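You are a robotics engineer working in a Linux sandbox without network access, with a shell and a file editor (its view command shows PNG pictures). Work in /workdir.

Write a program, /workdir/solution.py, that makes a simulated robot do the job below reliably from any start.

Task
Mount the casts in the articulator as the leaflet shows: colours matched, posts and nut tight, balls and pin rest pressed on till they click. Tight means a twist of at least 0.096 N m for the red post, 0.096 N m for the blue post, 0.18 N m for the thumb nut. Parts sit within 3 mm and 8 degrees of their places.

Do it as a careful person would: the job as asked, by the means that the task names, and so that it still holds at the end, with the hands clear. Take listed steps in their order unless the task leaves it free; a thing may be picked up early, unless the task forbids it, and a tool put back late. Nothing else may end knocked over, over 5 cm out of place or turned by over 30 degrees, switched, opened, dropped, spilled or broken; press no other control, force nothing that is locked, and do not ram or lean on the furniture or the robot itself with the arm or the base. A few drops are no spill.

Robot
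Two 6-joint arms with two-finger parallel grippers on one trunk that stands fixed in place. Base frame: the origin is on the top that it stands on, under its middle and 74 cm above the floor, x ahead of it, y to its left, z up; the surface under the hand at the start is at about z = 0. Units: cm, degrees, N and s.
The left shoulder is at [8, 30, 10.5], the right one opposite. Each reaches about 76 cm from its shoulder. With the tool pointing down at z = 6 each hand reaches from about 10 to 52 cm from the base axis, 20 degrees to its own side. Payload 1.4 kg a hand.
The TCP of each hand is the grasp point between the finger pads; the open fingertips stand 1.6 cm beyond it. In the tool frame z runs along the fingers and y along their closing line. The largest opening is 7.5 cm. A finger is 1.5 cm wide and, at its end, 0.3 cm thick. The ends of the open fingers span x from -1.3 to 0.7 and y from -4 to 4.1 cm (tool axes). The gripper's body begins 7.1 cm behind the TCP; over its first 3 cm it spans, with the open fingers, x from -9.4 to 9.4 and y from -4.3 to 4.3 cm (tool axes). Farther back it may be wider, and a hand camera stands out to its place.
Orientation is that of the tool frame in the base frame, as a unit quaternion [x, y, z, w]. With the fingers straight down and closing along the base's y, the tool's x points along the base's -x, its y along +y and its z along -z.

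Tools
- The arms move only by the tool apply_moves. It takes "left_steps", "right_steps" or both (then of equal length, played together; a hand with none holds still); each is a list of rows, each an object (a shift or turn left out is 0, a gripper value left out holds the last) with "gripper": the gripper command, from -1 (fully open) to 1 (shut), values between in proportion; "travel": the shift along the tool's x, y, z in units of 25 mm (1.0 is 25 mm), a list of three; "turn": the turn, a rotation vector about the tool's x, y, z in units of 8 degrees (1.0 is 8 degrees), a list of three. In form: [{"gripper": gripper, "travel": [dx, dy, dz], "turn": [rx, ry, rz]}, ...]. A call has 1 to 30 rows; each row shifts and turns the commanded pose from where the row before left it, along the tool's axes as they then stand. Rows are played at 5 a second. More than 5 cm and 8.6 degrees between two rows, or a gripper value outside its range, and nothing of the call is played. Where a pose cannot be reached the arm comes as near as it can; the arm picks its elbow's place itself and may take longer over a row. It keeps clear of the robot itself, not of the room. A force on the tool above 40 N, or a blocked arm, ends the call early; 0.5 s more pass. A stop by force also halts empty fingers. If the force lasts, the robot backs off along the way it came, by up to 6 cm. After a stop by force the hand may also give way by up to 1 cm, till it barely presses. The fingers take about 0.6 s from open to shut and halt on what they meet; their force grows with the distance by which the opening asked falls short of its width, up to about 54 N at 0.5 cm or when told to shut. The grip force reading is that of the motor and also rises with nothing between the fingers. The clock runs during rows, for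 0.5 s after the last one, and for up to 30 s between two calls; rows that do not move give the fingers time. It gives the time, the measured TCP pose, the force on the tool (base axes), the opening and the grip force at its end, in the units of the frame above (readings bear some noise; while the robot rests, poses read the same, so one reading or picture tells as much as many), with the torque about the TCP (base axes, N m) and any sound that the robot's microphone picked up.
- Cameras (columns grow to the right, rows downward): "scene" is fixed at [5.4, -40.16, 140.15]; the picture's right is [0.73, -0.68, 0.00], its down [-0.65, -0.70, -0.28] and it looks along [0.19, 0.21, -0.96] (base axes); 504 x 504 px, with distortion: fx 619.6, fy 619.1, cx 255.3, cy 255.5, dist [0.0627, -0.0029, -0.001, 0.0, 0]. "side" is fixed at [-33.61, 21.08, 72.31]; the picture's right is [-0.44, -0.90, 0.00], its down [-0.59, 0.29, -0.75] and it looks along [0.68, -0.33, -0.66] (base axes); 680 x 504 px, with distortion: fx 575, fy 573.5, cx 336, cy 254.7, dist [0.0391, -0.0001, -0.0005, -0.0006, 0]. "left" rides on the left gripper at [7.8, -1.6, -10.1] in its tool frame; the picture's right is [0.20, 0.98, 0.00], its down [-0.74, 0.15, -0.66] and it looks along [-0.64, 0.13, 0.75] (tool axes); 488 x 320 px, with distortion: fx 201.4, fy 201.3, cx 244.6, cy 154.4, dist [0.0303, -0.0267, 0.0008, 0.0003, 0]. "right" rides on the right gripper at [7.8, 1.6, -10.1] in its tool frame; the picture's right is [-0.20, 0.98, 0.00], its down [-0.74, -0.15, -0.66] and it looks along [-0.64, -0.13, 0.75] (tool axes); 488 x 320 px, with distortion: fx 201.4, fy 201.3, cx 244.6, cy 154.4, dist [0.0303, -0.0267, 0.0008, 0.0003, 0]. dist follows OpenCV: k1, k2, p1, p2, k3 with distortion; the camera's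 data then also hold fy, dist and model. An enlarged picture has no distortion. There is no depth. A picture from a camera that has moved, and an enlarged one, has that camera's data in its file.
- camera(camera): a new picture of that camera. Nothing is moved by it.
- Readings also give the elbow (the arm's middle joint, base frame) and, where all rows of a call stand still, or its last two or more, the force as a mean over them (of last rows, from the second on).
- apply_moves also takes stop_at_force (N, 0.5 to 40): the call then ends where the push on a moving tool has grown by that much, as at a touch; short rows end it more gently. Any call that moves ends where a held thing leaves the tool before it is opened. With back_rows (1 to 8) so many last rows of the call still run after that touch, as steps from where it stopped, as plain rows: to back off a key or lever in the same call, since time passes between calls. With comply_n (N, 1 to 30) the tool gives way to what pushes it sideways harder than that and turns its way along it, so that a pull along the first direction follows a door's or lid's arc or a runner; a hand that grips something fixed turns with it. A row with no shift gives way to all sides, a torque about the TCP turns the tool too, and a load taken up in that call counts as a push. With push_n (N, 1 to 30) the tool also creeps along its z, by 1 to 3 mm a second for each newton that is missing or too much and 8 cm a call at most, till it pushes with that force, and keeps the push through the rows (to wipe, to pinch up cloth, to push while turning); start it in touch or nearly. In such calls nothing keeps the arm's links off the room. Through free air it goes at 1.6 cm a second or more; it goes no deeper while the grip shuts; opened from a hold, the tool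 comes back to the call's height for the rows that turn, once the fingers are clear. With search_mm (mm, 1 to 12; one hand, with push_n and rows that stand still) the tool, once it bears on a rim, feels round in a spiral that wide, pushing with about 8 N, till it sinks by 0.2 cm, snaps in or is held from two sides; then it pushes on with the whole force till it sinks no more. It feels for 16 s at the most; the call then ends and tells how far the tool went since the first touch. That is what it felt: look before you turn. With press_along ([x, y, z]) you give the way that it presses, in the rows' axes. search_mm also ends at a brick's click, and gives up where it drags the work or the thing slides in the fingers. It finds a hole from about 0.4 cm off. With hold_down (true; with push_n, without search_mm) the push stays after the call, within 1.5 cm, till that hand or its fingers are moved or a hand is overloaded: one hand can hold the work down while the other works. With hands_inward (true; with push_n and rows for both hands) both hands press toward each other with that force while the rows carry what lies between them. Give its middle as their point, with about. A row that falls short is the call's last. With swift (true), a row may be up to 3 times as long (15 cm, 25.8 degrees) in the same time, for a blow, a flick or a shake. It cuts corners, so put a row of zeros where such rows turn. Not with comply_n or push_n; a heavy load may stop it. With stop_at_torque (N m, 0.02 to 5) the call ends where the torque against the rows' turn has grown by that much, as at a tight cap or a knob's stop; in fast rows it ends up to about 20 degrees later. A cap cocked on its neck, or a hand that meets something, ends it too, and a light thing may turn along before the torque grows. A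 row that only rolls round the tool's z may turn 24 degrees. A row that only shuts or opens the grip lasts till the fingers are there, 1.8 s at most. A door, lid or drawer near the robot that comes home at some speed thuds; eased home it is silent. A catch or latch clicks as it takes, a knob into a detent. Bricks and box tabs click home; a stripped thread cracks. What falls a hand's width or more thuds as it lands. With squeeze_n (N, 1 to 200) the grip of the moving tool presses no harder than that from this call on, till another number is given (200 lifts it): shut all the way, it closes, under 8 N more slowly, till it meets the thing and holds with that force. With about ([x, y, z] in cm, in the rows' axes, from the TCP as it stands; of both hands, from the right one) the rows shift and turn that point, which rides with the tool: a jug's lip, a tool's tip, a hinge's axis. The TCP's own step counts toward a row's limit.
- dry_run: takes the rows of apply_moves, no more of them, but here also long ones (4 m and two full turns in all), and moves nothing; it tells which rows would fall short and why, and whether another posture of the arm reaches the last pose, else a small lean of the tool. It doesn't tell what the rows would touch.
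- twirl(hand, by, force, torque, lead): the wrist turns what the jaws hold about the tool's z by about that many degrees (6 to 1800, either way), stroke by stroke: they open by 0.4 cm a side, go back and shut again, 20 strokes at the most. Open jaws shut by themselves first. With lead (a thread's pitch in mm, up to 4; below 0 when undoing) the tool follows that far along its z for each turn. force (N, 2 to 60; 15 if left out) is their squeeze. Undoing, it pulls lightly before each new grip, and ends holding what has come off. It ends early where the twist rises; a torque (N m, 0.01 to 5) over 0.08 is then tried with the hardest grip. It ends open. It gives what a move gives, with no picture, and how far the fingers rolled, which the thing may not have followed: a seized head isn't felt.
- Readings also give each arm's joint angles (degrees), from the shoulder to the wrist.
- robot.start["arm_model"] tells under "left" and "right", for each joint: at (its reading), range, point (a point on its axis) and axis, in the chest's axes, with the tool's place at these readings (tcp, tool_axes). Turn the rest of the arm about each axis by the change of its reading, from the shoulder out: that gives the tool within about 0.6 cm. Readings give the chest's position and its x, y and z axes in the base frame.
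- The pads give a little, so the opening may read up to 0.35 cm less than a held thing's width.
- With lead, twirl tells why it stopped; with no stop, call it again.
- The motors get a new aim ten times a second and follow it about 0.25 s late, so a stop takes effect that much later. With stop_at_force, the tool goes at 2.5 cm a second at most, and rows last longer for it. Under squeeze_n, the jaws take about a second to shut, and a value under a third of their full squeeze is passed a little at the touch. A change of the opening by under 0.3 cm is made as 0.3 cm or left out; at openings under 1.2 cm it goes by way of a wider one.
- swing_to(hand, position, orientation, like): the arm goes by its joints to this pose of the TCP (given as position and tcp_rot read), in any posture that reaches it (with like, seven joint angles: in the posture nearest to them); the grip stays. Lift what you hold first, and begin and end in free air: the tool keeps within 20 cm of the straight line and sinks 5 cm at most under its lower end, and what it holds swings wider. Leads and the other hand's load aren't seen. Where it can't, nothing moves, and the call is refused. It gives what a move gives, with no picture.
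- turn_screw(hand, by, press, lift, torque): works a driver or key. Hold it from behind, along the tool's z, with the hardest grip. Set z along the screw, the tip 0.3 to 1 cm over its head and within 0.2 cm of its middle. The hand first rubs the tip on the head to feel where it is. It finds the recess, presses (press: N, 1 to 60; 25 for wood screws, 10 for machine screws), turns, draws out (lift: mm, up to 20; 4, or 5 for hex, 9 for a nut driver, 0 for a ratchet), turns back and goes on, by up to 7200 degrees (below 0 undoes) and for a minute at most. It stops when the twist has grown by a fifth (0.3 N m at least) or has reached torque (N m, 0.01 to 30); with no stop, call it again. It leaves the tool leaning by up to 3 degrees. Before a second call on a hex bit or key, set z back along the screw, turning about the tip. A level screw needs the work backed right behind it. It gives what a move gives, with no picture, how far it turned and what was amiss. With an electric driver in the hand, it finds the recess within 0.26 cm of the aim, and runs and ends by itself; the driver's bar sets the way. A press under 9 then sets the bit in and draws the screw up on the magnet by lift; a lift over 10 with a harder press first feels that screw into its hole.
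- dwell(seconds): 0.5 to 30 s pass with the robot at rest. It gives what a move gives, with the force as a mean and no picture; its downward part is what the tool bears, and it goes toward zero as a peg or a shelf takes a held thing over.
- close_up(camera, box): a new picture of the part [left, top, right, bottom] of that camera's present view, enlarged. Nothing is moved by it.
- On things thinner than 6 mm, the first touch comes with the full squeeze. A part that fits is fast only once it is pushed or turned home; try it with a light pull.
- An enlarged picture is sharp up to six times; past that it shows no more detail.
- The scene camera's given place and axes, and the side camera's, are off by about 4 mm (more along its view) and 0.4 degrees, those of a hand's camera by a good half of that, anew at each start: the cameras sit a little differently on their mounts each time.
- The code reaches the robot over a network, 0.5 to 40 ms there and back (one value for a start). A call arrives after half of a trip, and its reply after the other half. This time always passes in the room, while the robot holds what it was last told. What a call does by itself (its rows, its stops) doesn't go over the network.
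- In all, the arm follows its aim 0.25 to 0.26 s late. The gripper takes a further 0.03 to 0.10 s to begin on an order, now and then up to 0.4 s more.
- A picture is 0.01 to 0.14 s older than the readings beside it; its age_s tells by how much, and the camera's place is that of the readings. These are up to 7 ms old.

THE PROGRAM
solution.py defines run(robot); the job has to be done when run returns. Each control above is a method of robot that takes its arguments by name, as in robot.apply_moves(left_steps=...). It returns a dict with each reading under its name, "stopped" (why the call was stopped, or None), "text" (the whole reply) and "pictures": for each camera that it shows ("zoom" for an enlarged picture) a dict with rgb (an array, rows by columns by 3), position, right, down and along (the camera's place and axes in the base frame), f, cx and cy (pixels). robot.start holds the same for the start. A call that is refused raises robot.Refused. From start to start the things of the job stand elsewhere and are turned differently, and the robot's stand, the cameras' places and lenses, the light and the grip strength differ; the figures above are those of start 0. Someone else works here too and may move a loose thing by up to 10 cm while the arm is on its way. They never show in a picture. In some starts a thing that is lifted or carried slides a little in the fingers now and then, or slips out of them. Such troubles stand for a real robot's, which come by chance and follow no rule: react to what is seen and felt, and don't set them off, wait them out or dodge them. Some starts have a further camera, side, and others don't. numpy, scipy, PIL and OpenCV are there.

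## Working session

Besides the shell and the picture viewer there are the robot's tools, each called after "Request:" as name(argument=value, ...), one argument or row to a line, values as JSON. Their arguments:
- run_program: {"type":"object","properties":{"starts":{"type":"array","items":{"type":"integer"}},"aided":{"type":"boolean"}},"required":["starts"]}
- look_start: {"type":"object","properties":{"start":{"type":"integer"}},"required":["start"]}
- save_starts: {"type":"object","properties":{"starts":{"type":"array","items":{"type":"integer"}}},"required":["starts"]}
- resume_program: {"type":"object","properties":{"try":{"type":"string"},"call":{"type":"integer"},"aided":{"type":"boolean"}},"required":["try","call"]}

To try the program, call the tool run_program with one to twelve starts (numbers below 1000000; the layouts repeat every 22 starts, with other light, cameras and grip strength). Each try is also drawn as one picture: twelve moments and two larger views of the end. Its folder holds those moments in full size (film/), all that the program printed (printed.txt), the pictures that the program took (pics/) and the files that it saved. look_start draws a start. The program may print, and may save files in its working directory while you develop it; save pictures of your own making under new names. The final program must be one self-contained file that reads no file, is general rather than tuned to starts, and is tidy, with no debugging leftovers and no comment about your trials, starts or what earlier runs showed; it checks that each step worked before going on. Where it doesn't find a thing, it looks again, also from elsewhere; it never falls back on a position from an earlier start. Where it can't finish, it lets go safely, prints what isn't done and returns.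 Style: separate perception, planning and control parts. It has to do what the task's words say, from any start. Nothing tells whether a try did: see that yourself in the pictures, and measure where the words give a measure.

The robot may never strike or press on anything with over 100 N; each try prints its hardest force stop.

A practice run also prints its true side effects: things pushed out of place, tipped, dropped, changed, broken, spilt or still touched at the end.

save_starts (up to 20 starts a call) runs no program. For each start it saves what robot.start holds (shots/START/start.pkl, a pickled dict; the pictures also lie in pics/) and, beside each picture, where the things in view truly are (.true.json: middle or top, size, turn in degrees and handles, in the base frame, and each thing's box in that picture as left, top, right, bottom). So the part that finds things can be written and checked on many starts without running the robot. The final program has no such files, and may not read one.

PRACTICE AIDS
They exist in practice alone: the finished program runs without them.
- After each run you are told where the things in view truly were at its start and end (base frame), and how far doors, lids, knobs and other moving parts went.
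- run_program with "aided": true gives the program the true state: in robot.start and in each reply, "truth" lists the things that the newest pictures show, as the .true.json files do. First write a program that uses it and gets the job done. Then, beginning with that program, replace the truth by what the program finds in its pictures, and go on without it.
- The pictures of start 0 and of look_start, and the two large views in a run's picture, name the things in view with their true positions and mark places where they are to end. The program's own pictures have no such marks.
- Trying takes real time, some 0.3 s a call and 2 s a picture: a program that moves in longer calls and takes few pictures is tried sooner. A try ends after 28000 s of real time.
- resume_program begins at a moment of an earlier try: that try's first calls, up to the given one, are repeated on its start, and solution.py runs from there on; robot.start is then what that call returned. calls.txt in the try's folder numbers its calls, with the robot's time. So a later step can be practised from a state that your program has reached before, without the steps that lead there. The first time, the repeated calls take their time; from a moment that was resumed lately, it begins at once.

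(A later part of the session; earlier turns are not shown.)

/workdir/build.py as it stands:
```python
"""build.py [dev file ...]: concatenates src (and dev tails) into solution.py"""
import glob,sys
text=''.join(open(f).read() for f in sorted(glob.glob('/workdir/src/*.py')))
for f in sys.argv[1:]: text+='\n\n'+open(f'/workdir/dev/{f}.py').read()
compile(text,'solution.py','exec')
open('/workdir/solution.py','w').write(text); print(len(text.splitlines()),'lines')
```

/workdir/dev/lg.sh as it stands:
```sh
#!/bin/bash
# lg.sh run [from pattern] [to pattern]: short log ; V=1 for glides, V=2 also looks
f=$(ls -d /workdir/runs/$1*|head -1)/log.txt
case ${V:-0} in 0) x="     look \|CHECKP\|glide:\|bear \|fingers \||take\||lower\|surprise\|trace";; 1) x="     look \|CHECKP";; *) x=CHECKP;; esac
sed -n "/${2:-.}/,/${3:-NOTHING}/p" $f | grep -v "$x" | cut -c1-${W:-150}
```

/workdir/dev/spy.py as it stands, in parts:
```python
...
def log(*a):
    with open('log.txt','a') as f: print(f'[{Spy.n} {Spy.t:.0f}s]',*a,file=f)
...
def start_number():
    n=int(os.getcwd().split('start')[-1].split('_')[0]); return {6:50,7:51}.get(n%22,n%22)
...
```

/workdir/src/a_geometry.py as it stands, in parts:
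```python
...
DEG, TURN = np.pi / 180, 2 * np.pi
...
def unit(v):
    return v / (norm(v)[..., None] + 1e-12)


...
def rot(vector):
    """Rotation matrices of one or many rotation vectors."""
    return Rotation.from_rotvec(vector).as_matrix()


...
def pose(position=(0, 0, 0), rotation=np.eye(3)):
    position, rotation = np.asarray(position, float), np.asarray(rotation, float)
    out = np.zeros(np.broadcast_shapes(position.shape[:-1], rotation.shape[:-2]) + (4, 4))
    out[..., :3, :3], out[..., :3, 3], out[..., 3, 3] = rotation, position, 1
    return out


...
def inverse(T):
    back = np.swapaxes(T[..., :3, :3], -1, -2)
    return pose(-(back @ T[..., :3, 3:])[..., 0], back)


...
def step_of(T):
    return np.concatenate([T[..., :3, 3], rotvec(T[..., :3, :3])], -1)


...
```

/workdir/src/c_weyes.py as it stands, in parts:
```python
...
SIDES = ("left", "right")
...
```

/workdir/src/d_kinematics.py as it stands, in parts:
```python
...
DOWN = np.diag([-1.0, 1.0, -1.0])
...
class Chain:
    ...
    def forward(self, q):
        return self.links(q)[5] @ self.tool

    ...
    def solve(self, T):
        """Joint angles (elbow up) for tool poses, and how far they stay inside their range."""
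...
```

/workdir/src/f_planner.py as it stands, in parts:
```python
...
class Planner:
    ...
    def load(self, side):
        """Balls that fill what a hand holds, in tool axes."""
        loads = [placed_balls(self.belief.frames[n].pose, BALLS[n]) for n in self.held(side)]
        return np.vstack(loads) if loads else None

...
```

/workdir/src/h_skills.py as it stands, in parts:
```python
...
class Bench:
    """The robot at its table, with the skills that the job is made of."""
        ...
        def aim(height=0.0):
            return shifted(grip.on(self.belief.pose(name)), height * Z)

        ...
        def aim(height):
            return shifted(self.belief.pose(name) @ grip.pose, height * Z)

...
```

```bash
cd /workdir; for s in 16 2 3 9; do echo == $s; grep -E "TROUBLE|DONE|CRASH|stopped|gone" runs/031_start$s/log.txt | cut -c1-210 | head -24; done
```

```text
== 16
[133 241s] DONE blue post cpu 64 17:26
[227 401s] DONE red post cpu 76 17:29
[253 427s] DONE beam cpu 80 17:30
[312 483s] DONE blue ball cpu 99 17:32
[363 537s] DONE red ball cpu 105 17:33
[394 564s] DONE green plate cpu 112 17:34
[432 600s] DONE pin rest cpu 116 17:35
[479 650s] |||TROUBLE in check_seated : the lower cast is not where it was @ ['check_seated']
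[517 723s] |||||TROUBLE in sight : the lower cast is not where it was @ ['sight']
[604 873s] |||TROUBLE in next_leg : no hand can bring the lower cast to its place @ ['next_leg']
[608 879s]    gone ['lower cast']
[642 943s] |||||TROUBLE in sight : the lower cast is not where it was @ ['sight']
[676 1011s] |||||TROUBLE in sight : the lower cast is not where it was @ ['sight']
[703 1059s] |||||TROUBLE in sight : the lower cast is not where it was @ ['sight']
[731 1116s] |||||TROUBLE in sight : the lower cast is not where it was @ ['sight']
== 2
[130 221s] DONE blue post cpu 50 17:25
[230 383s] DONE red post cpu 59 17:29
[264 413s] DONE beam cpu 67 17:30
[348 497s] DONE blue ball cpu 77 17:32
[399 556s] DONE red ball cpu 88 17:34
[425 594s] |||TROUBLE in take : the fingers missed the green plate @ ['take']
[433 606s]     > apply_moves {'stopped': 'stopped in row 2 (right hand): the force on the tool passed its limit at 40 N (the readings are from after the stop); the commanded pose is now the measured one', 'stop
[635 765s] |||TROUBLE in lower : the green plate does not go on @ ['lower']
[677 810s] DONE green plate cpu 140 17:44
[741 879s] DONE pin rest cpu 156 17:46
[772 906s] DONE lower cast cpu 163 17:47
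[792 932s] |||TROUBLE in take : the fingers missed the wax bite @ ['take']
[798 939s]     > apply_moves {'stopped': "stopped in row 6 (right hand): the arm was blocked (arm near the robot's body); the commanded pose is now the measured one", 'stops so far': '2, the hardest at 40 N', '
[798 939s] ||||TROUBLE in reach_for : the right arm was stopped on its way: stopped in row 6 (right hand): the arm was blocked (arm near the robot's body); the commanded pose is now the measured one @ ['reach_f
[798 939s] |recover wax bite the right arm was stopped on its way: stopped in row 6 (right hand): the arm was blocked (arm near the robot's body); the commanded pose is now the measured one
[822 961s] |||TROUBLE in take : the fingers missed the wax bite @ ['take']
[828 967s]     > apply_moves {'stopped': "stopped in row 4 (right hand): the arm was blocked (arm near the robot's body); the commanded pose is now the measured one", 'stops so far': '3, the hardest at 40 N', '
[828 967s] ||||TROUBLE in reach_for : the right arm was stopped on its way: stopped in row 4 (right hand): the arm was blocked (arm near the robot's body); the commanded pose is now the measured one @ ['reach_f
[828 967s] |recover wax bite the right arm was stopped on its way: stopped in row 4 (right hand): the arm was blocked (arm near the robot's body); the commanded pose is now the measured one
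[852 988s] |||TROUBLE in take : the fingers missed the wax bite @ ['take']
[858 994s]     > apply_moves {'stopped': "stopped in row 3 (right hand): the arm was blocked (arm near the robot's body); the commanded pose is now the measured one", 'stops so far': '4, the hardest at 40 N', '
[858 994s] ||||TROUBLE in reach_for : the right arm was stopped on its way: stopped in row 3 (right hand): the arm was blocked (arm near the robot's body); the commanded pose is now the measured one @ ['reach_f
[858 994s] |recover wax bite the right arm was stopped on its way: stopped in row 3 (right hand): the arm was blocked (arm near the robot's body); the commanded pose is now the measured one
[882 1016s] |||TROUBLE in take : the fingers missed the wax bite @ ['take']
== 3
[128 218s] DONE blue post cpu 50 17:25
[233 384s] DONE red post cpu 60 17:28
[266 412s] DONE beam cpu 64 17:29
[407 511s] |||TROUBLE in lower : the blue ball does not go on @ ['lower']
[460 551s] DONE blue ball cpu 86 17:34
[504 596s] DONE red ball cpu 91 17:35
[522 617s] |||TROUBLE in take : the fingers missed the green plate @ ['take']
[528 623s]     > apply_moves {'stopped': "stopped in row 3 (left hand): the arm was blocked (arm near the robot's body); the commanded pose is now the measured one", 'stops so far': 1, 'stopped in row 3 (left h
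[528 623s] ||||TROUBLE in reach_for : the left arm was stopped on its way: stopped in row 3 (left hand): the arm was blocked (arm near the robot's body); the commanded pose is now the measured one @ ['reach_for
[528 623s] |recover green plate the left arm was stopped on its way: stopped in row 3 (left hand): the arm was blocked (arm near the robot's body); the commanded pose is now the measured one
[549 642s] |||TROUBLE in take : the fingers missed the green plate @ ['take']
[570 666s] |||TROUBLE in take : the fingers missed the green plate @ ['take']
[591 689s] |||TROUBLE in take : the fingers missed the green plate @ ['take']
[597 699s]     > apply_moves {'stopped': 'stopped in row 22 (left hand): the force on the tool passed its limit at 52 N (the readings are from after the stop); the commanded pose is now the measured one', 'stop
[597 699s] ||||TROUBLE in reach_for : the left arm was stopped on its way: stopped in row 22 (left hand): the force on the tool passed its limit at 52 N (the readings are from after the stop); the commanded pos
[597 699s] |recover green plate the left arm was stopped on its way: stopped in row 22 (left hand): the force on the tool passed its limit at 52 N (the readings are from after the stop); the commanded pose is n
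[600 702s]     > apply_moves {'stopped': "stopped in row 3 (left hand): the arm was blocked (arm near the robot's body); the commanded pose is now the measured one", 'stops so far': '3, the hardest at 52 N', 's
[636 751s]     > apply_moves {'stopped': 'stopped in row 4 (left hand): the force on the tool passed its limit at 41 N (the readings are from after the stop); the commanded pose is now the measured one', 'stops
[636 751s] ||||TROUBLE in reach_for : the left arm was stopped on its way: stopped in row 4 (left hand): the force on the tool passed its limit at 41 N (the readings are from after the stop); the commanded pose
[640 755s]     > swing_to {'stopped': 'stopped (left hand): the force on the tool passed its limit at 40 N (the readings are from after the stop); the commanded pose is now the measured one', 'stops so far': '5
== 9
[313 241s] |||TROUBLE in lower : the blue post does not go on @ ['lower']
[565 450s] |||TROUBLE in lower : the blue post does not go on @ ['lower']
[582 505s]    gone ['blue post', 'green plate']
[603 532s]     > swing_to {'stopped': 'stopped (left hand): the force on the tool passed its limit at 62 N (the readings are from after the stop); the commanded pose is now the measured one', 'stops so far': '1
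[609 541s] |||TROUBLE in find : something is in the right arm's way @ ['find', 'lookouts', 'park', 'go', 'route']
[613 544s]    gone ['wax bite']
[647 586s] |||TROUBLE in find : something is in the right arm's way @ ['find', 'lookouts', 'park', 'go', 'route']
[660 595s]     > swing_to {'stopped': 'stopped (left hand): the force on the tool passed its limit at 60 N (the readings are from after the stop); the commanded pose is now the measured one', 'stops so far': '2
[667 602s]     > swing_to {'stopped': 'stopped (left hand): the force on the tool passed its limit at 65 N (the readings are from after the stop); the commanded pose is now the measured one', 'stops so far': '3
[680 614s]     > swing_to {'stopped': 'stopped (left hand): the force on the tool passed its limit at 52 N (the readings are from after the stop); the commanded pose is now the measured one', 'stops so far': '4
[681 619s] |||TROUBLE in find : something is in the right arm's way @ ['find', 'lookouts', 'park', 'go', 'route']
[685 622s]    gone ['wax bite']
[725 688s] |||TROUBLE in find : something is in the right arm's way @ ['find', 'lookouts', 'park', 'go', 'route']
[738 697s]     > swing_to {'stopped': 'stopped (left hand): the force on the tool passed its limit at 110 N (the readings are from after the stop); the commanded pose is now the measured one', 'stops so far': '
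[756 718s] |||TROUBLE in find : something is in the right arm's way @ ['find', 'lookouts', 'park', 'go', 'route']
```

```bash
cd /workdir && V=0 W=170 dev/lg.sh 031_start9 . 'TROUBLE in lower' | head -60; sed -n '/^\[565 /,/^\[613 /p' runs/031_start9/log.txt | grep -v surprise | cut -c1-170 | head -30
```

```text
[0 0s] survey
[18 0s]    search scene 16 lost ['green plate', 'putty tub']
[22 39s] |find [green plate, putty tub]
[26 39s]    search scene 2 lost ['green plate', 'putty tub']
[30 39s]    search scene 2 lost ['green plate', 'putty tub']
[36 48s]    search scene 2 lost ['green plate', 'putty tub']
[41 54s]    search scene 2 lost ['green plate', 'putty tub']
[47 61s]    search scene 2 lost ['green plate', 'putty tub']
[48 66s] ||calibrate left
[54 75s]    cal [ 0.76  0.22 -0.04] [-0.16 -0.07  0.07 -0.25  0.1   1.27  1.75  0.15] mount [ 7.77 -1.78 -9.93]
[57 79s]    search left 2 lost ['putty tub']
[57 79s] do blue post
[58 79s]    plan leg(left grip(tilt 0) [14.43 25.29  1.5 ] c2.4 last) -14.999999999999998
[66 91s]   truth blue post [39.4, 41.8, 5.2] yaw -133.0 tilt 0 [0.8, 9.6] belief [39.42 42.48  5.18] yaw -133.2 tilt 0.2
[69 94s]    in hand [-0.07 -0.03 -0.17  0.13  0.11 -0.27]
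[72 98s]     > apply_moves {'left hand out of reach, approached as far as the arm can': "row 2 (row 2: the arm would meet the robot's body; short by 0.9 cm and 0.0 degree
[74 100s]     > apply_moves {'left hand out of reach, approached as far as the arm can': "row 1 (row 1: the arm would meet the robot's body; short by 0.9 cm and 1.0 degre
[75 100s]     > apply_moves {'left hand out of reach, approached as far as the arm can': "row 1 (row 1: the arm would meet the robot's body; short by 0.9 cm and 1.0 degre
[76 101s]     > apply_moves {'left hand out of reach, approached as far as the arm can': "row 1 (row 1: the arm would meet the robot's body; short by 1.0 cm and 1.0 degre
[79 102s]     > apply_moves {'left hand out of reach, approached as far as the arm can': "row 1 (row 1: the arm would meet the robot's body; short by 0.9 cm and 1.0 degre
[80 103s]     > apply_moves {'left hand out of reach, approached as far as the arm can': "row 1 (row 1: the arm would meet the robot's body; short by 0.9 cm and 1.0 degre
[81 104s]     > apply_moves {'left hand out of reach, approached as far as the arm can': "row 1 (row 1: the arm would meet the robot's body; short by 0.9 cm and 1.0 degre
[83 105s]     > apply_moves {'left hand out of reach, approached as far as the arm can': "row 1 (row 1: the arm would meet the robot's body; short by 1.0 cm and 1.0 degre
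[84 106s]     > apply_moves {'left hand out of reach, approached as far as the arm can': "row 1 (row 1: the arm would meet the robot's body; short by 0.9 cm and 1.0 degre
[85 106s]     > apply_moves {'left hand out of reach, approached as far as the arm can': "row 1 (row 1: the arm would meet the robot's body; short by 0.9 cm and 1.0 degre
[87 107s]     > apply_moves {'left hand out of reach, approached as far as the arm can': "row 1 (row 1: the arm would meet the robot's body; short by 0.9 cm and 1.0 degre
[88 108s]     > apply_moves {'left hand out of reach, approached as far as the arm can': "row 1 (row 1: the arm would meet the robot's body; short by 1.0 cm and 1.0 degre
[89 109s]     > apply_moves {'left hand out of reach, approached as far as the arm can': "row 1 (row 1: the arm would meet the robot's body; short by 0.9 cm and 1.0 degre
[90 109s]    = blue post: true xy [ 0.23 -0.21] z [4.3, 13.2] yaw 10 tilt 1 | belief [ 0.25 -0.09  2.9 ] yaw 11.9 tilt 0.8
[91 110s]     > apply_moves {'left hand out of reach, approached as far as the arm can': "row 1 (row 1: the arm would meet the robot's body; short by 0.5 cm and 1.0 degre
[92 110s]    sank to 2.90 [ 0.  0. -0.] 4.3 1
[93 111s]     > apply_moves {'left hand out of reach, approached as far as the arm can': "row 1 (row 1: the arm would meet the robot's body; short by 0.8 cm and 0.0 degre
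[94 112s]     > apply_moves {'left hand out of reach, approached as far as the arm can': "row 1 (row 1: the arm would meet the robot's body; short by 0.8 cm and 1.0 degre
[95 112s]     > apply_moves {'left hand out of reach, approached as far as the arm can': "row 1 (row 1: the arm would meet the robot's body; short by 0.9 cm and 1.0 degre
[96 113s]     > apply_moves {'left hand out of reach, approached as far as the arm can': "row 1 (row 1: the arm would meet the robot's body; short by 0.9 cm and 1.0 degre
[99 114s]     > apply_moves {'left hand out of reach, approached as far as the arm can': "row 1 (row 1: the arm would meet the robot's body; short by 1.0 cm and 1.0 degre
[100 115s]     > apply_moves {'left hand out of reach, approached as far as the arm can': "row 1 (row 1: the arm would meet the robot's body; short by 0.9 cm and 1.0 degr
[101 116s]     > apply_moves {'left hand out of reach, approached as far as the arm can': "row 1 (row 1: the arm would meet the robot's body; short by 0.9 cm and 1.0 degr
[103 117s]     > apply_moves {'left hand out of reach, approached as far as the arm can': "row 1 (row 1: the arm would meet the robot's body; short by 0.9 cm and 1.0 degr
[104 117s]     > apply_moves {'left hand out of reach, approached as far as the arm can': "row 1 (row 1: the arm would meet the robot's body; short by 0.9 cm and 1.0 degr
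[105 118s]     > apply_moves {'left hand out of reach, approached as far as the arm can': "row 1 (row 1: the arm would meet the robot's body; short by 0.9 cm and 1.0 degr
[107 119s]     > apply_moves {'left hand out of reach, approached as far as the arm can': "row 1 (row 1: the arm would meet the robot's body; short by 0.9 cm and 1.0 degr
[108 120s]     > apply_moves {'left hand out of reach, approached as far as the arm can': "row 1 (row 1: the arm would meet the robot's body; short by 0.9 cm and 1.0 degr
[109 120s]     > apply_moves {'left hand out of reach, approached as far as the arm can': "row 1 (row 1: the arm would meet the robot's body; short by 0.9 cm and 1.0 degr
[110 120s]    = blue post: true xy [ 0.23 -0.21] z [4.3, 13.1] yaw 10 tilt 1 | belief [ 0.27 -0.08  2.89] yaw 11.9 tilt 0.8
[111 122s]     > apply_moves {'left hand out of reach, approached as far as the arm can': "row 1 (row 1: the arm would meet the robot's body; short by 0.5 cm and 1.0 degr
[112 122s]    sank to 2.89 [ 0.  0. -0.] 4.3 1
[113 122s]     > apply_moves {'left hand out of reach, approached as far as the arm can': "row 1 (row 1: the arm would meet the robot's body; short by 0.8 cm and 0.0 degr
[114 123s]     > apply_moves {'left hand out of reach, approached as far as the arm can': "row 1 (row 1: the arm would meet the robot's body; short by 0.8 cm and 1.0 degr
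[115 124s]     > apply_moves {'left hand out of reach, approached as far as the arm can': "row 1 (row 1: the arm would meet the robot's body; short by 0.9 cm and 1.0 degr
[116 125s]     > apply_moves {'left hand out of reach, approached as far as the arm can': "row 1 (row 1: the arm would meet the robot's body; short by 0.9 cm and 1.0 degr
[119 126s]     > apply_moves {'left hand out of reach, approached as far as the arm can': "row 1 (row 1: the arm would meet the robot's body; short by 0.9 cm and 1.0 degr
[120 127s]     > apply_moves {'left hand out of reach, approached as far as the arm can': "row 1 (row 1: the arm would meet the robot's body; short by 1.0 cm and 1.0 degr
[121 128s]     > apply_moves {'left hand out of reach, approached as far as the arm can': "row 1 (row 1: the arm would meet the robot's body; short by 0.9 cm and 1.0 degr
[123 129s]     > apply_moves {'left hand out of reach, approached as far as the arm can': "row 1 (row 1: the arm would meet the robot's body; short by 0.9 cm and 1.0 degr
[124 129s]     > apply_moves {'left hand out of reach, approached as far as the arm can': "row 1 (row 1: the arm would meet the robot's body; short by 0.9 cm and 1.0 degr
[125 130s]     > apply_moves {'left hand out of reach, approached as far as the arm can': "row 1 (row 1: the arm would meet the robot's body; short by 0.9 cm and 1.0 degr
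[127 131s]     > apply_moves {'left hand out of reach, approached as far as the arm can': "row 1 (row 1: the arm would meet the robot's body; short by 0.9 cm and 1.0 degr
[128 132s]     > apply_moves {'left hand out of reach, approached as far as the arm can': "row 1 (row 1: the arm would meet the robot's body; short by 0.9 cm and 1.0 degr
[129 132s]     > apply_moves {'left hand out of reach, approached as far as the arm can': "row 1 (row 1: the arm would meet the robot's body; short by 0.9 cm and 1.0 degr
[565 450s]    glide: miss [ 0.98 -0.46  1.23] F [-0.1  0.9 -1.6] (4.2, 7)
[565 450s] |||TROUBLE in lower : the blue post does not go on @ ['lower']
[565 450s] |recover blue post the blue post does not go on
[566 451s]    astray 3.99 2.86 8.0
[567 452s] |||set_down left blue post .
[570 457s]     look l blue post m0.81 l48 d0.12
[578 500s]    glide: miss [ 10.48 -22.83  24.1 ] F [ 0.6 -1.4 -0.4] (24.8, 49)
[578 500s]   truth blue post [37.4, 21.7, 28.6] yaw -99.0 tilt 49 [24.8, 32.3] belief [ 9.58 20.77 18.72] yaw -106.4 tilt 26.1
[579 501s]     > apply_moves {'heard': 'thud'}
[579 501s]    fingers 3.09 0.1 {}
[581 505s]     look l blue post m0.00 l0 d2.36
[581 505s]   truth blue post [42.1, 19.4, 0.9] yaw -102.0 tilt 90 [-0.1, 1.9] belief [12.09 20.67  4.4 ] yaw -106.1 tilt 0.0
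[582 505s]    gone ['blue post', 'green plate']
[582 505s] ||find [blue post, green plate]
[588 505s]    search scene 2 lost ['green plate']
[589 505s]    search left 1 lost ['green plate']
[591 518s]     > apply_moves {'left hand out of reach, approached as far as the arm can': "row 8 (row 8: the arm would meet the robot's body; short by 1.6 cm and 3.0 degr
[595 518s]    search scene 1 lost ['green plate']
[602 528s]    search scene 1 lost ['green plate']
[603 532s]     > swing_to {'stopped': 'stopped (left hand): the force on the tool passed its limit at 62 N (the readings are from after the stop); the commanded pose is n
[604 536s]     > apply_moves {'stops so far': '1, the hardest at 62 N'}
[608 536s]    search scene 1 lost ['green plate']
[609 541s]     > apply_moves {'stops so far': '1, the hardest at 62 N'}
[609 541s] |||TROUBLE in find : something is in the right arm's way @ ['find', 'lookouts', 'park', 'go', 'route']
[609 541s] |recover blue post something is in the right arm's way
[610 542s]     > dwell {'stops so far': '1, the hardest at 62 N'}
[610 542s]    astray 23.55 -0.99 90.0
[611 543s]     > apply_moves {'stops so far': '1, the hardest at 62 N'}
[611 543s]    fingers 4.4 0.1 {}
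[612 544s]     > apply_moves {'left hand out of reach, approached as far as the arm can': 'row 4 (row 4: joint 4 at its end (1 is at the shoulder); short by 0.4 cm and 0.
```

View /workdir/runs/031_start9/film.png

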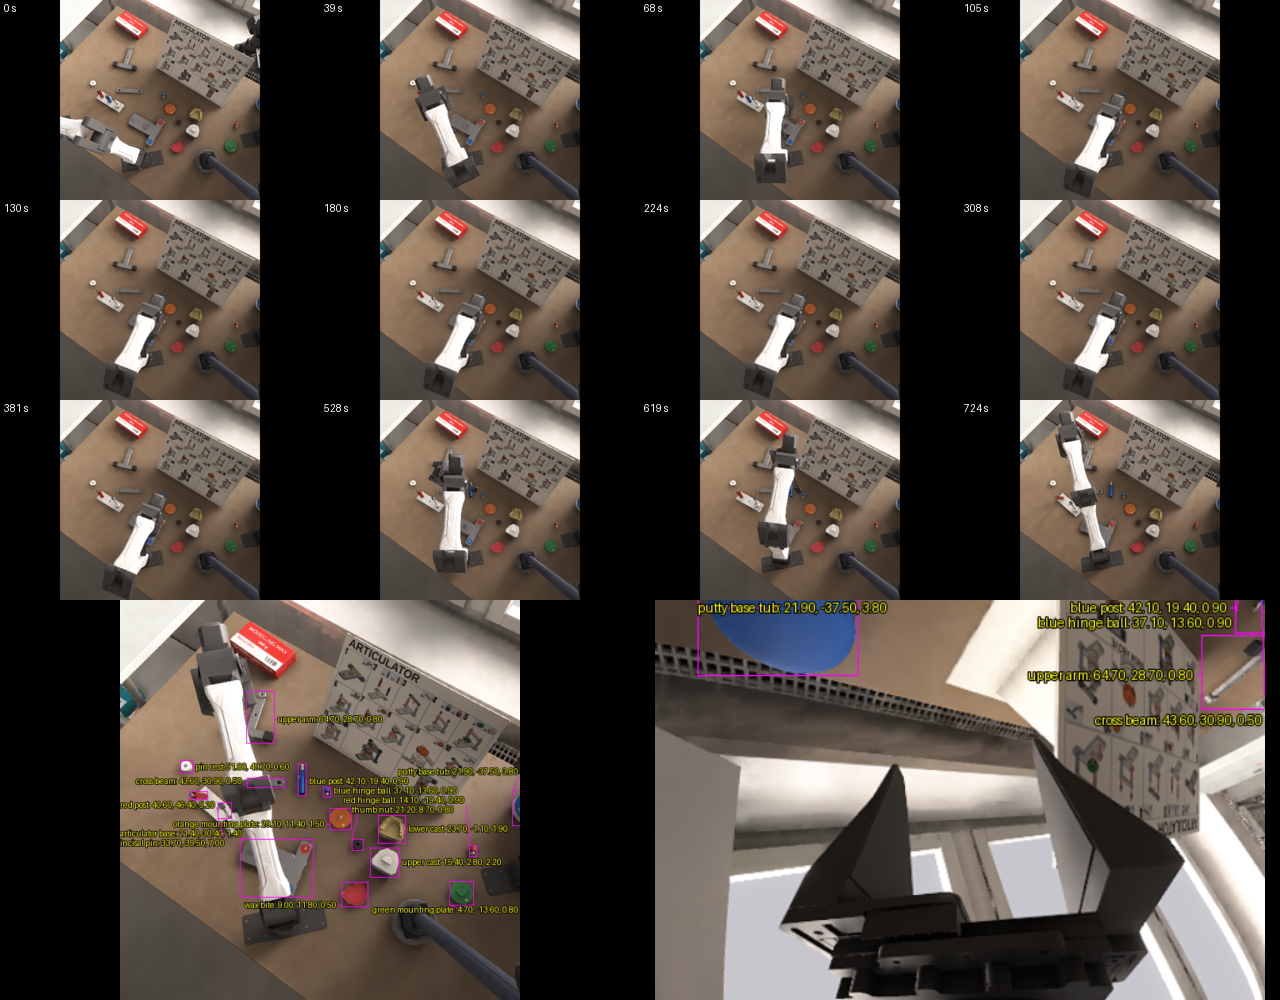

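```bash
cd /workdir && sed -n '566,580p;603,604p' runs/031_start9/calls.txt | cut -c1-200; grep -E "^\[(568|569|571|572|573|574|575|576|577|578) " runs/031_start9/log.txt | cut -c1-330; grep -E "^\[(72|603) " runs/031_start9/log.txt | cut -c1-700; python3 -c "
import pickle;s=pickle.load(open('shots/9/start.pkl','rb'));print(s['arm_model']['left']); print(s['left_joint angles'],s['right_joint angles'])"
```

```text
566 451.9 s apply_moves
567 457.4 s apply_moves
568 457.4 s close_up
569 464.3 s apply_moves
570 466.2 s apply_moves
571 472.8 s apply_moves
572 474.8 s apply_moves
573 481.3 s apply_moves
574 487.9 s apply_moves
575 494.4 s apply_moves
576 500.5 s apply_moves
577 501.4 s apply_moves
578 505.1 s apply_moves
579 505.1 s close_up
580 505.6 s close_up
603 537.3 s close_up
604 537.6 s close_up
[578 500s]    glide: miss [ 10.48 -22.83  24.1 ] F [ 0.6 -1.4 -0.4] (24.8, 49)
[578 500s]   truth blue post [37.4, 21.7, 28.6] yaw -99.0 tilt 49 [24.8, 32.3] belief [ 9.58 20.77 18.72] yaw -106.4 tilt 26.1
[72 98s]     > apply_moves {'left hand out of reach, approached as far as the arm can': "row 2 (row 2: the arm would meet the robot's body; short by 0.9 cm and 0.0 degrees)"}
[603 532s]     > swing_to {'stopped': 'stopped (left hand): the force on the tool passed its limit at 62 N (the readings are from after the stop); the commanded pose is now the measured one', 'stops so far': '1, the hardest at 62 N', 'stopped (left hand)': 'the force on the tool passed its limit at 62 N (the readings are from after the stop); the commanded pose is now the measured one'}
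{'at': [-62.03, 21.34, 0.0, 79.94, 77.69, 89.84, -62.05], 'range': [[-148.0, 173.0], [-88.0, 118.0], [0.0, 0.0], [2.0, 175.0], [-88.0, 88.0], [2.0, 178.0], [-118.0, 118.0]], 'point': [[6.0, 30.0, -4.09], [6.94, 31.77, 0.0], [6.94, 31.77, 0.0], [11.45, 40.25, 24.59], [23.27, 62.51, 25.69], [25.18, 66.11, 18.36], [23.37, 62.68, 14.76]], 'axis': [[0.0, 0.0, -1.0], [-0.8832, 0.4691, 0.0], [0.0, 0.0, 0.0], [-0.8832, 0.4691, 0.0], [-0.8832, 0.4691, 0.0], [0.469, 0.883, 0.0181], [-0.0109, -0.0147, 0.9998]], 'slides': [False, False, False, False, False, False, False], 'tcp': [19.11, 62.87, 1.61], 'tool_axes': [[-0.9999, 0.0005, -0.0109], [0.0004, 0.9999, 0.0147], [0.0109, 0.0147, -0.9998]]}
[-62.0, 21.3, 0.0, 79.9, 77.7, 89.8, -62.1] [0.0, 26.5, 0.0, 73.3, 81.5, 90.2, 0.3]
```

```bash
cd /workdir && V=2 dev/lg.sh 031_start3 'do green' 'TROUBLE in reach_for' | cut -c1-190; V=2 dev/lg.sh 031_start2 'do green' 'stopped' | cut -c1-190;  V=2 dev/lg.sh 031_start2 'do wax' 'stopped' | cut -c1-190
```

```text
[504 596s] do green plate
[505 596s]    plan leg(left grip(tilt 0) [39.72 12.45  1.5 ] c3.7 last) -14.999999999999998
[505 596s] ||take left green plate grip(tilt 0)
[507 605s]     > apply_moves {'left hand out of reach, approached as far as the arm can': "row 1 (row 1: the arm would meet the robot's body; short by
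[508 605s]     look l green plate m0.89 l43 d0.10
[509 606s]     > apply_moves {'left hand out of reach, approached as far as the arm can': "row 1 (row 1: the arm would meet the robot's body; short by
[510 606s]     look l green plate m0.90 l43 d0.09
[511 607s]     > apply_moves {'left hand out of reach, approached as far as the arm can': "row 1 (row 1: the arm would meet the robot's body; short by
[512 607s]     > apply_moves {'left hand out of reach, approached as far as the arm can': "row 1 (row 1: the arm would meet the robot's body; short by
[513 608s]     > apply_moves {'left hand out of reach, approached as far as the arm can': "row 1 (row 1: the arm would meet the robot's body; short by
[514 609s]     > apply_moves {'left hand out of reach, approached as far as the arm can': "row 1 (row 1: the arm would meet the robot's body; short by
[515 610s]     > apply_moves {'left hand out of reach, approached as far as the arm can': "row 1 (row 1: the arm would meet the robot's body; short by
[516 610s]     look l green plate m0.89 l43 d0.08
[517 610s]     > apply_moves {'left hand out of reach, approached as far as the arm can': "row 1 (row 1: the arm would meet the robot's body; short by
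[518 611s]     > apply_moves {'left hand out of reach, approached as far as the arm can': "row 1 (row 1: the arm would meet the robot's body; short by
[519 612s]     > apply_moves {'left hand out of reach, approached as far as the arm can': "row 1 (row 1: the arm would meet the robot's body; short by
[520 613s]     > apply_moves {'left hand out of reach, approached as far as the arm can': "row 1 (row 1: the arm would meet the robot's body; short by
[521 614s]     > apply_moves {'left hand out of reach, approached as far as the arm can': "row 1 (row 1: the arm would meet the robot's body; short by
[521 614s]   truth green plate [17.9, 24.9, 0.8] yaw -98.0 tilt 0 [0.0, 1.6] belief [18.4  25.35  0.8 ] yaw -97.6 tilt 0.0
[522 617s]    fingers 0.0 30.4 {'squeeze_n': 20.0}
[522 617s] |||TROUBLE in take : the fingers missed the green plate @ ['take']
[522 617s] |recover green plate the fingers missed the green plate
[523 618s]    astray 24.92 -1.49 84.6
[524 619s]    fingers 2.29 0.1 {}
[526 620s]    plan leg(left grip(tilt 0) [39.72 12.44  1.5 ] c3.0 last) -14.999999999999998
[526 620s] ||take left green plate grip(tilt 0)
[528 623s]     > apply_moves {'stopped': "stopped in row 3 (left hand): the arm was blocked (arm near the robot's body); the commanded pose is now the
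[528 623s] ||||TROUBLE in reach_for : the left arm was stopped on its way: stopped in row 3 (left hand): the arm was blocked (arm near the robot's bod
[399 556s] do green plate
[400 556s]    plan leg(right grip(tilt -40) [35.91  7.79  1.5 ] c5.0 last) -14.999999999999998
[401 562s] ||calibrate right
[403 566s]     look r base m0.79 l130 d1.38
[405 569s]     look r base m0.78 l135 d0.36
[407 574s]      surprise base as right sees it 25
[407 574s]      surprise base as right sees it 24
[407 574s]      surprise base as right sees it 21
[407 574s]     look r base m0.83 l110 d0.62
[407 574s]    cal [ 0.03 -0.38 -0.58] [ 0.68  0.13  0.45 -0.02 -0.6  -1.32  0.87 -3.63] mount [  8.1    1.96 -10.03]
[407 574s] ||take right green plate grip(tilt -40)
[409 577s]     look r green plate m0.66 l58 d0.21
[411 581s]     look r green plate m0.82 l35 d0.31
[412 582s]     > apply_moves {'right hand out of reach, approached as far as the arm can': "row 2 (row 2: the arm would meet the robot's body; short b
[413 582s]     look r green plate m0.81 l34 d0.12
[414 583s]     > apply_moves {'right hand out of reach, approached as far as the arm can': "row 1 (row 1: the arm would meet the robot's body; short b
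[415 584s]     > apply_moves {'right hand out of reach, approached as far as the arm can': "row 1 (row 1: the arm would meet the robot's body; short b
[416 585s]     > apply_moves {'right hand out of reach, approached as far as the arm can': "row 1 (row 1: the arm would meet the robot's body; short b
[417 586s]     > apply_moves {'right hand out of reach, approached as far as the arm can': "row 1 (row 1: the arm would meet the robot's body; short b
[418 586s]     > apply_moves {'right hand out of reach, approached as far as the arm can': "row 1 (row 1: the arm would meet the robot's body; short b
[419 586s]     look r green plate m0.83 l34 d0.09
[420 587s]     > apply_moves {'right hand out of reach, approached as far as the arm can': "row 1 (row 1: the arm would meet the robot's body; short b
[421 588s]     > apply_moves {'right hand out of reach, approached as far as the arm can': "row 1 (row 1: the arm would meet the robot's body; short b
[422 589s]     > apply_moves {'right hand out of reach, approached as far as the arm can': "row 1 (row 1: the arm would meet the robot's body; short b
[423 589s]     > apply_moves {'right hand out of reach, approached as far as the arm can': "row 1 (row 1: the arm would meet the robot's body; short b
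[424 590s]     > apply_moves {'right hand out of reach, approached as far as the arm can': "row 1 (row 1: the arm would meet the robot's body; short b
[424 590s]   truth green plate [8.8, -10.3, 0.8] yaw -39.0 tilt 0 [0.0, 1.6] belief [  9.08 -10.46   0.79] yaw -39.7 tilt 0.1
[425 594s]    fingers 0.0 29.4 {'squeeze_n': 20.0}
[425 594s] |||TROUBLE in take : the fingers missed the green plate @ ['take']
[425 594s] |recover green plate the fingers missed the green plate
[426 595s]    astray 32.27 -1.50 97.5
[427 596s]    fingers 2.31 0.2 {}
[429 597s]    plan leg(right grip(tilt -10) [35.8   7.63  1.5 ] c4.6 last) -14.999999999999998
[429 597s] ||take right green plate grip(tilt -10)
[432 605s]     look r green plate m0.82 l42 d0.33
[433 606s]     > apply_moves {'stopped': 'stopped in row 2 (right hand): the force on the tool passed its limit at 40 N (the readings are from after t
[772 906s] do wax bite
[773 906s]    plan leg(right grip(tilt 0) [26.  3.  0.] c3.6 relay) -14.999999999999998
[774 911s]     > apply_moves {'stops so far': '1, the hardest at 40 N'}
[774 911s] ||take right wax bite grip(tilt 0)
[775 916s]     > apply_moves {'stops so far': '1, the hardest at 40 N'}
[776 916s]     look r wax bite m0.84 l37 d0.53
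[777 918s]     > apply_moves {'stops so far': '1, the hardest at 40 N'}
[778 918s]     look r wax bite m0.86 l44 d0.17
[779 919s]     > apply_moves {'right hand out of reach, approached as far as the arm can': "row 1 (row 1: the arm would meet the robot's body; short b
[780 919s]     look r wax bite m0.85 l44 d0.13
[781 920s]     > apply_moves {'right hand out of reach, approached as far as the arm can': "row 1 (row 1: the arm would meet the robot's body; short b
[782 921s]     > apply_moves {'right hand out of reach, approached as far as the arm can': "row 1 (row 1: the arm would meet the robot's body; short b
[783 921s]     > apply_moves {'right hand out of reach, approached as far as the arm can': "row 1 (row 1: the arm would meet the robot's body; short b
[784 922s]     > apply_moves {'right hand out of reach, approached as far as the arm can': "row 1 (row 1: the arm would meet the robot's body; short b
[785 923s]     > apply_moves {'right hand out of reach, approached as far as the arm can': "row 1 (row 1: the arm would meet the robot's body; short b
[786 923s]     look r wax bite m0.85 l44 d0.12
[787 924s]     > apply_moves {'right hand out of reach, approached as far as the arm can': "row 1 (row 1: the arm would meet the robot's body; short b
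[788 924s]     > apply_moves {'right hand out of reach, approached as far as the arm can': "row 1 (row 1: the arm would meet the robot's body; short b
[789 925s]     > apply_moves {'right hand out of reach, approached as far as the arm can': "row 1 (row 1: the arm would meet the robot's body; short b
[790 926s]     > apply_moves {'right hand out of reach, approached as far as the arm can': "row 1 (row 1: the arm would meet the robot's body; short b
[791 927s]     > apply_moves {'right hand out of reach, approached as far as the arm can': "row 1 (row 1: the arm would meet the robot's body; short b
[791 927s]   truth wax bite [16.9, -23.8, 0.5] yaw -154.0 tilt 0 [0.0, 1.1] belief [ 17.49 -24.12   0.49] yaw -154.0 tilt 0.0
[792 932s]     > apply_moves {'stops so far': '1, the hardest at 40 N'}
[792 932s]    fingers 0.0 0.0 {'squeeze_n': 4}
[792 932s] |||TROUBLE in take : the fingers missed the wax bite @ ['take']
[792 932s] |recover wax bite the fingers missed the wax bite
[793 933s]     > dwell {'stops so far': '1, the hardest at 40 N'}
[793 933s]    astray 36.79 -5.81 17.4
[794 934s]     > apply_moves {'stops so far': '1, the hardest at 40 N'}
[794 934s]    fingers 2.31 0.1 {}
[795 935s]     > apply_moves {'stops so far': '1, the hardest at 40 N'}
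[796 935s]    plan leg(right grip(tilt 0) [26.  3.  0.] c3.3 relay) -14.999999999999998
[796 935s] ||take right wax bite grip(tilt 0)
[797 937s]     > swing_to {'stops so far': '1, the hardest at 40 N'}
[798 939s]     > apply_moves {'stopped': "stopped in row 6 (right hand): the arm was blocked (arm near the robot's body); the commanded pose is now th
```

```bash
cd /workdir; head -c 1500 runs/030*/log.txt; cat > dev/x4.py <<'EOF'
def run(robot):
    J=Bench(robot); L=J.arms['left']; ch=L.chain
    def ask(poses):
        aims=[L.aim,*poses]
        rows=[{"travel": (s[:3] / 2.5).tolist(), "turn": (s[3:] / (8 * DEG)).tolist()} for s in step_of(inverse(np.array(aims[:-1]))@np.array(aims[1:]))]
        t=time.time(); r=robot.dry_run(left_steps=rows); log(time.time()-t,{k:v for k,v in r.items() if k!='text' and not k.startswith(('right_','left_'))}); log(r['text'])
    far=pose((35,30,10),DOWN)
    ask([far]+[pose((35-1.0*k,30,5),DOWN) for k in range(1,28)])
    ask([far,pose((12,30,3),DOWN),far,pose((13,26,3),DOWN),far,pose((16,30,3),DOWN),far,pose((6,8,3),rot(-90*DEG*Z)@DOWN),far])
    ask([far,pose((14,30,3),DOWN)])
EOF
python3 build.py spy x4
```

```text
[4 7s] 24 12 0 left hand would fall short: row 21, 22, 23, 24, 25, 26, 27, 28, 29, 30 (row 21: joint 4 at its end (1 is at the shoulder); short by 1.5 cm and 0.0 degrees; no clear posture reaches the last pose from here)
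[4 7s]     9:22 10:21 11:20 12:18 13:17 14:15 15:14 16:13 17:11 18:10 19:9 20:8! 21:7! 22:7! 23:7! 24:6! 25:6! 26:5! 27:4! 28:4! 29:4! 30:3!
[5 10s] 34 12 -90 left hand would fall short: row 14, 15, 16, 17, 18, 19, 20, 21, 22, 23, 24, 25, 26, 27, 28, 29, 30 (row 14: joint 4 at its end (1 is at the shoulder); short by 0.7 cm and 0.0 degrees; no clear posture reaches the last pose from here)
[5 10s]     9:19 10:18 11:17 12:15 13:14 14:13! 15:12! 16:12! 17:11! 18:11! 19:10! 20:10! 21:9! 22:9! 23:8! 24:7! 25:7! 26:6! 27:6! 28:5! 29:5! 30:5!
[6 12s] 14 14 -60 left hand would fall short: row 22, 23, 24, 25, 26, 27, 28, 29, 30 (row 22: joint 4 at its end (1 is at the shoulder); short by 1.3 cm and 0.0 degrees; no clear posture reaches the last pose from here)
[6 12s]     9:16 10:15 11:14 12:12 13:11 14:10 15:9 16:8 17:7 18:6 19:5 20:4 21:3! 22:3! 23:2! 24:2! 25:2! 26:1! 27:1! 28:1! 29:1! 30:0!
[7 15s] 30 18 -140 left hand would fall short: row 23, 24, 25, 26, 27, 28, 29, 30 (row 23: the arm can't take that pose from this posture; short by 0.9 cm and 0.0 degrees; no clear posture reaches the last pose from here)
[7 15s]     9:21 10:19 11:18 12:17 13:15 14:14 15:12 16:11 17:10 18:8 19:7 20:6 21:5 22:3 23:2! 24:2! 25:1! 26:-0! 27:-1! 28:-1! 29:-1! 30:-1!
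[8 17s] 24 8 -2676 lines
```

Request:
run_program(
  starts=[0],
)

```text
start 0: the program ran to its end; ended at 0 s after 3 calls; force stops 0; side effects: none; picture: runs/032_start0/film.png
truly, at the start (base frame, cm): articulator base middle [28.4, -14.0, 1.4], turned 133.0 degrees; cross beam middle [20.0, 4.5, 0.5], turned -37.0 degrees; green mounting plate middle [32.3, -31.3, 0.8], turned 88.0 degrees; lower cast middle [43.5, -34.8, 1.9], turned -36.0 degrees; wax bite middle [54.3, -37.9, 0.5], turned 23.0 degrees; upper cast middle [40.5, -20.6, 2.2], turned -38.0 degrees; orange mounting plate middle [50.8, -27.2, 1.5], turned -53.0 degrees; upper arm middle [25.6, 13.9, 0.8], turned 46.0 degrees; incisal pin middle [14.9, -0.8, 7.0], turned -42.0 degrees; red post middle [7.3, 6.1, 5.2], turned -42.0 degrees; red hinge ball middle [36.5, -2.9, 0.9], turned -45.0 degrees; blue post middle [11.2, 2.6, 5.2], turned -42.0 degrees; blue hinge ball middle [12.9, 23.7, 0.9], turned 106.0 degrees; pin rest middle [-3.0, -16.5, 0.6], turned -21.0 degrees; thumb nut middle [65.7, -39.3, 0.8], turned 62.0 degrees; wax box middle [26.2, 43.1, 2.0], turned -50.0 degrees
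truly, at the end (base frame, cm): articulator base middle [28.4, -14.0, 1.4], turned 133.0 degrees; cross beam middle [20.0, 4.5, 0.5], turned -37.0 degrees; green mounting plate middle [32.3, -31.3, 0.8], turned 88.0 degrees; lower cast middle [43.5, -34.8, 1.9], turned -36.0 degrees; wax bite middle [54.3, -37.9, 0.5], turned 23.0 degrees; upper cast middle [40.5, -20.6, 2.2], turned -38.0 degrees; orange mounting plate middle [50.8, -27.2, 1.5], turned -53.0 degrees; upper arm middle [25.6, 13.9, 0.8], turned 46.0 degrees; incisal pin middle [14.9, -0.8, 7.0], turned -42.0 degrees; red post middle [7.3, 6.1, 5.2], turned -42.0 degrees; red hinge ball middle [36.5, -2.9, 0.9], turned -45.0 degrees; blue post middle [11.2, 2.6, 5.2], turned -42.0 degrees; blue hinge ball middle [12.9, 23.7, 0.9], turned 106.0 degrees; pin rest middle [-3.0, -16.5, 0.6], turned -21.0 degrees; thumb nut middle [65.7, -39.3, 0.8], turned 62.0 degrees; wax box middle [26.2, 43.1, 2.0], turned -50.0 degrees
```

```bash
cd /workdir && cut -c1-1300 runs/032*/log.txt
```

```text
[0 0s] 0.24755287170410156 {'stopped': None, 'left hand would fall short': "row 16, 17, 18, 19, 20, 21, 22, 23, 24, 25, 26, 27, 28 (row 16: the arm would meet the robot's body; short by 1.3 cm and 0.0 degrees; no clear posture reaches the last pose from here)", 'pictures': {}}
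[0 0s] left hand would fall short: row 16, 17, 18, 19, 20, 21, 22, 23, 24, 25, 26, 27, 28 (row 16: the arm would meet the robot's body; short by 1.3 cm and 0.0 degrees; no clear posture reaches the last pose from here)
[0 0s] 0.4917144775390625 {'stopped': None, 'left hand would fall short': "row 2, 3, 4, 5, 6, 7, 8 (row 2: the arm would meet the robot's body; short by 9.4 cm and 0.0 degrees; another posture of the arm reaches the last pose)", 'pictures': {}}
[0 0s] left hand would fall short: row 2, 3, 4, 5, 6, 7, 8 (row 2: the arm would meet the robot's body; short by 9.4 cm and 0.0 degrees; another posture of the arm reaches the last pose)
[0 0s] 0.11477804183959961 {'stopped': None, 'left hand would fall short': "row 2 (row 2: the arm would meet the robot's body; short by 7.6 cm and 0.0 degrees; no clear posture reaches the last pose from here; it does with the tool turned by [21.0, 21.0, 0.0] degrees about the base axes)", 'pictures': {}}
[0 0s] left hand would fall short: row 2 (row 2: the arm would meet the robot's body; short by 7.6 cm and 0.0 degrees; no clear posture reaches the last pose from here; it does with the tool turned by [21.0, 21.0, 0.0] degrees about the base axes)
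```

```bash
cd /workdir && cat > dev/x4.py <<'EOF'
import re
def run(robot):
    J=Bench(robot); rnd=np.random.default_rng(start_number()); out=[]; t0=time.time()
    while time.time()-t0<420:
        side=SIDES[rnd.integers(2)]; A=J.arms[side]; ch=A.chain; mast=rnd.random()<.35
        centre=np.zeros(3) if mast else ch.foot
        for _ in range(500):
            a=rnd.uniform(-np.pi,np.pi) if mast else rnd.uniform(-2.1,1.2)*np.sign(ch.foot[1])
            out_=np.array([np.cos(a),np.sin(a),0])
            B=centre+out_*rnd.uniform(3,14 if mast else 13)+Z*(rnd.uniform(1,7) if rnd.random()<.5 else rnd.uniform(1,24))
            tilt=abs(rnd.normal(0,30))*DEG; d=rnd.uniform(0,TURN)
            R=rot(tilt*np.array([np.cos(d),np.sin(d),0]))@rot(rnd.uniform(0,TURN)*Z)@DOWN
            way=unit(out_+rnd.normal(0,.5,3)+Z*rnd.uniform(-.1,.6))
            P=pose(B+np.linspace(17,0,20)[:,None]*way,R)
            q,sl=ch.solve(P)
            if sl[:12].min()>1*DEG and np.abs(np.diff(q[:12],axis=0)).max()<.3 and P[0,2,3]>1 and tilt<1.3: break
        else: continue
        aims=np.concatenate([A.aim[None],ch.forward(np.linspace(A.hand.joints,q[0],11)[1:-1]),P])
        rows=[{"travel": (s[:3] / 2.5).tolist(), "turn": (s[3:] / (8 * DEG)).tolist()} for s in step_of(inverse(aims[:-1])@aims[1:])]
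        try: r=robot.dry_run(**{side+'_steps':rows})
        except robot.Refused as e: continue
        out.append((side,mast,P,r['text']))
    pickle.dump((robot.start['arm_model'],robot.start['chest position'],out),open('self.pkl','wb'))
EOF
python3 build.py spy x4
```

```text
2689 lines
```

Request:
run_program(
  starts=[0,9],
  aided=true,
)

```text
start 0: the program ran to its end; ended at 43 s after 1931 calls; force stops 0; side effects: none; picture: runs/033_start0/film.png
truly, at the start (base frame, cm): articulator base middle [28.4, -14.0, 1.4], turned 133.0 degrees; cross beam middle [20.0, 4.5, 0.5], turned -37.0 degrees; green mounting plate middle [32.3, -31.3, 0.8], turned 88.0 degrees; lower cast middle [43.5, -34.8, 1.9], turned -36.0 degrees; wax bite middle [54.3, -37.9, 0.5], turned 23.0 degrees; upper cast middle [40.5, -20.6, 2.2], turned -38.0 degrees; orange mounting plate middle [50.8, -27.2, 1.5], turned -53.0 degrees; upper arm middle [25.6, 13.9, 0.8], turned 46.0 degrees; incisal pin middle [14.9, -0.8, 7.0], turned -42.0 degrees; red post middle [7.3, 6.1, 5.2], turned -42.0 degrees; red hinge ball middle [36.5, -2.9, 0.9], turned -45.0 degrees; blue post middle [11.2, 2.6, 5.2], turned -42.0 degrees; blue hinge ball middle [12.9, 23.7, 0.9], turned 106.0 degrees; pin rest middle [-3.0, -16.5, 0.6], turned -21.0 degrees; thumb nut middle [65.7, -39.3, 0.8], turned 62.0 degrees; wax box middle [26.2, 43.1, 2.0], turned -50.0 degrees
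truly, at the end (base frame, cm): articulator base middle [28.4, -14.0, 1.4], turned 133.0 degrees; cross beam middle [20.0, 4.5, 0.5], turned -37.0 degrees; green mounting plate middle [32.3, -31.3, 0.8], turned 88.0 degrees; lower cast middle [43.5, -34.8, 1.9], turned -36.0 degrees; wax bite middle [54.3, -37.9, 0.5], turned 23.0 degrees; upper cast middle [40.5, -20.6, 2.2], turned -38.0 degrees; orange mounting plate middle [50.8, -27.2, 1.5], turned -53.0 degrees; upper arm middle [25.6, 13.9, 0.8], turned 46.0 degrees; incisal pin middle [14.9, -0.8, 7.0], turned -42.0 degrees; red post middle [7.3, 6.1, 5.2], turned -42.0 degrees; red hinge ball middle [36.5, -2.9, 0.9], turned -45.0 degrees; blue post middle [11.2, 2.6, 5.2], turned -42.0 degrees; blue hinge ball middle [12.9, 23.7, 0.9], turned 106.0 degrees; pin rest middle [-3.0, -16.5, 0.6], turned -21.0 degrees; thumb nut middle [65.7, -39.3, 0.8], turned 62.0 degrees; wax box middle [26.2, 43.1, 2.0], turned -50.0 degrees

start 9: the program ran to its end; ended at 14 s after 2006 calls; force stops 0; side effects: none; picture: runs/033_start9/film.png
truly, at the start (base frame, cm): articulator base middle [22.7, 26.1, 1.4], turned 140.0 degrees; cross beam middle [43.6, 30.9, 0.5], turned -104.0 degrees; green mounting plate middle [4.7, -13.6, 0.8], turned -74.0 degrees; lower cast middle [23.7, -1.1, 1.9], turned 56.0 degrees; wax bite middle [9.0, 11.8, 0.5], turned -75.0 degrees; upper cast middle [15.4, 2.8, 2.2], turned 48.0 degrees; orange mounting plate middle [29.1, 11.4, 1.5], turned -81.0 degrees; upper arm middle [64.7, 28.7, 0.8], turned 65.0 degrees; incisal pin middle [35.9, 38.2, 7.0], turned -133.0 degrees; red post middle [42.9, 45.6, 5.2], turned -133.0 degrees; red hinge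 ball middle [14.1, -19.4, 0.9], turned 156.0 degrees; blue post middle [39.4, 41.8, 5.2], turned -133.0 degrees; blue hinge ball middle [37.1, 13.6, 0.9], turned 167.0 degrees; pin rest middle [51.8, 49.7, 0.6], turned 82.0 degrees; thumb nut middle [21.2, 8.7, 0.8], turned -172.0 degrees; putty base tub middle [21.9, -37.5, 3.8], turned -125.0 degrees
truly, at the end (base frame, cm): articulator base middle [22.7, 26.1, 1.4], turned 140.0 degrees; cross beam middle [43.6, 30.9, 0.5], turned -104.0 degrees; green mounting plate middle [4.7, -13.6, 0.8], turned -74.0 degrees; lower cast middle [23.7, -1.1, 1.9], turned 56.0 degrees; wax bite middle [9.0, 11.8, 0.5], turned -75.0 degrees; upper cast middle [15.4, 2.8, 2.2], turned 48.0 degrees; orange mounting plate middle [29.1, 11.4, 1.5], turned -81.0 degrees; upper arm middle [64.7, 28.7, 0.8], turned 65.0 degrees; incisal pin middle [35.9, 38.2, 7.0], turned -133.0 degrees; red post middle [42.9, 45.6, 5.2], turned -133.0 degrees; red hinge ball middle [14.1, -19.4, 0.9], turned 156.0 degrees; blue post middle [39.4, 41.8, 5.2], turned -133.0 degrees; blue hinge ball middle [37.1, 13.6, 0.9], turned 167.0 degrees; pin rest middle [51.8, 49.7, 0.6], turned 82.0 degrees; thumb nut middle [21.2, 8.7, 0.8], turned -172.0 degrees; putty base tub middle [21.9, -37.5, 3.8], turned -125.0 degrees
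```

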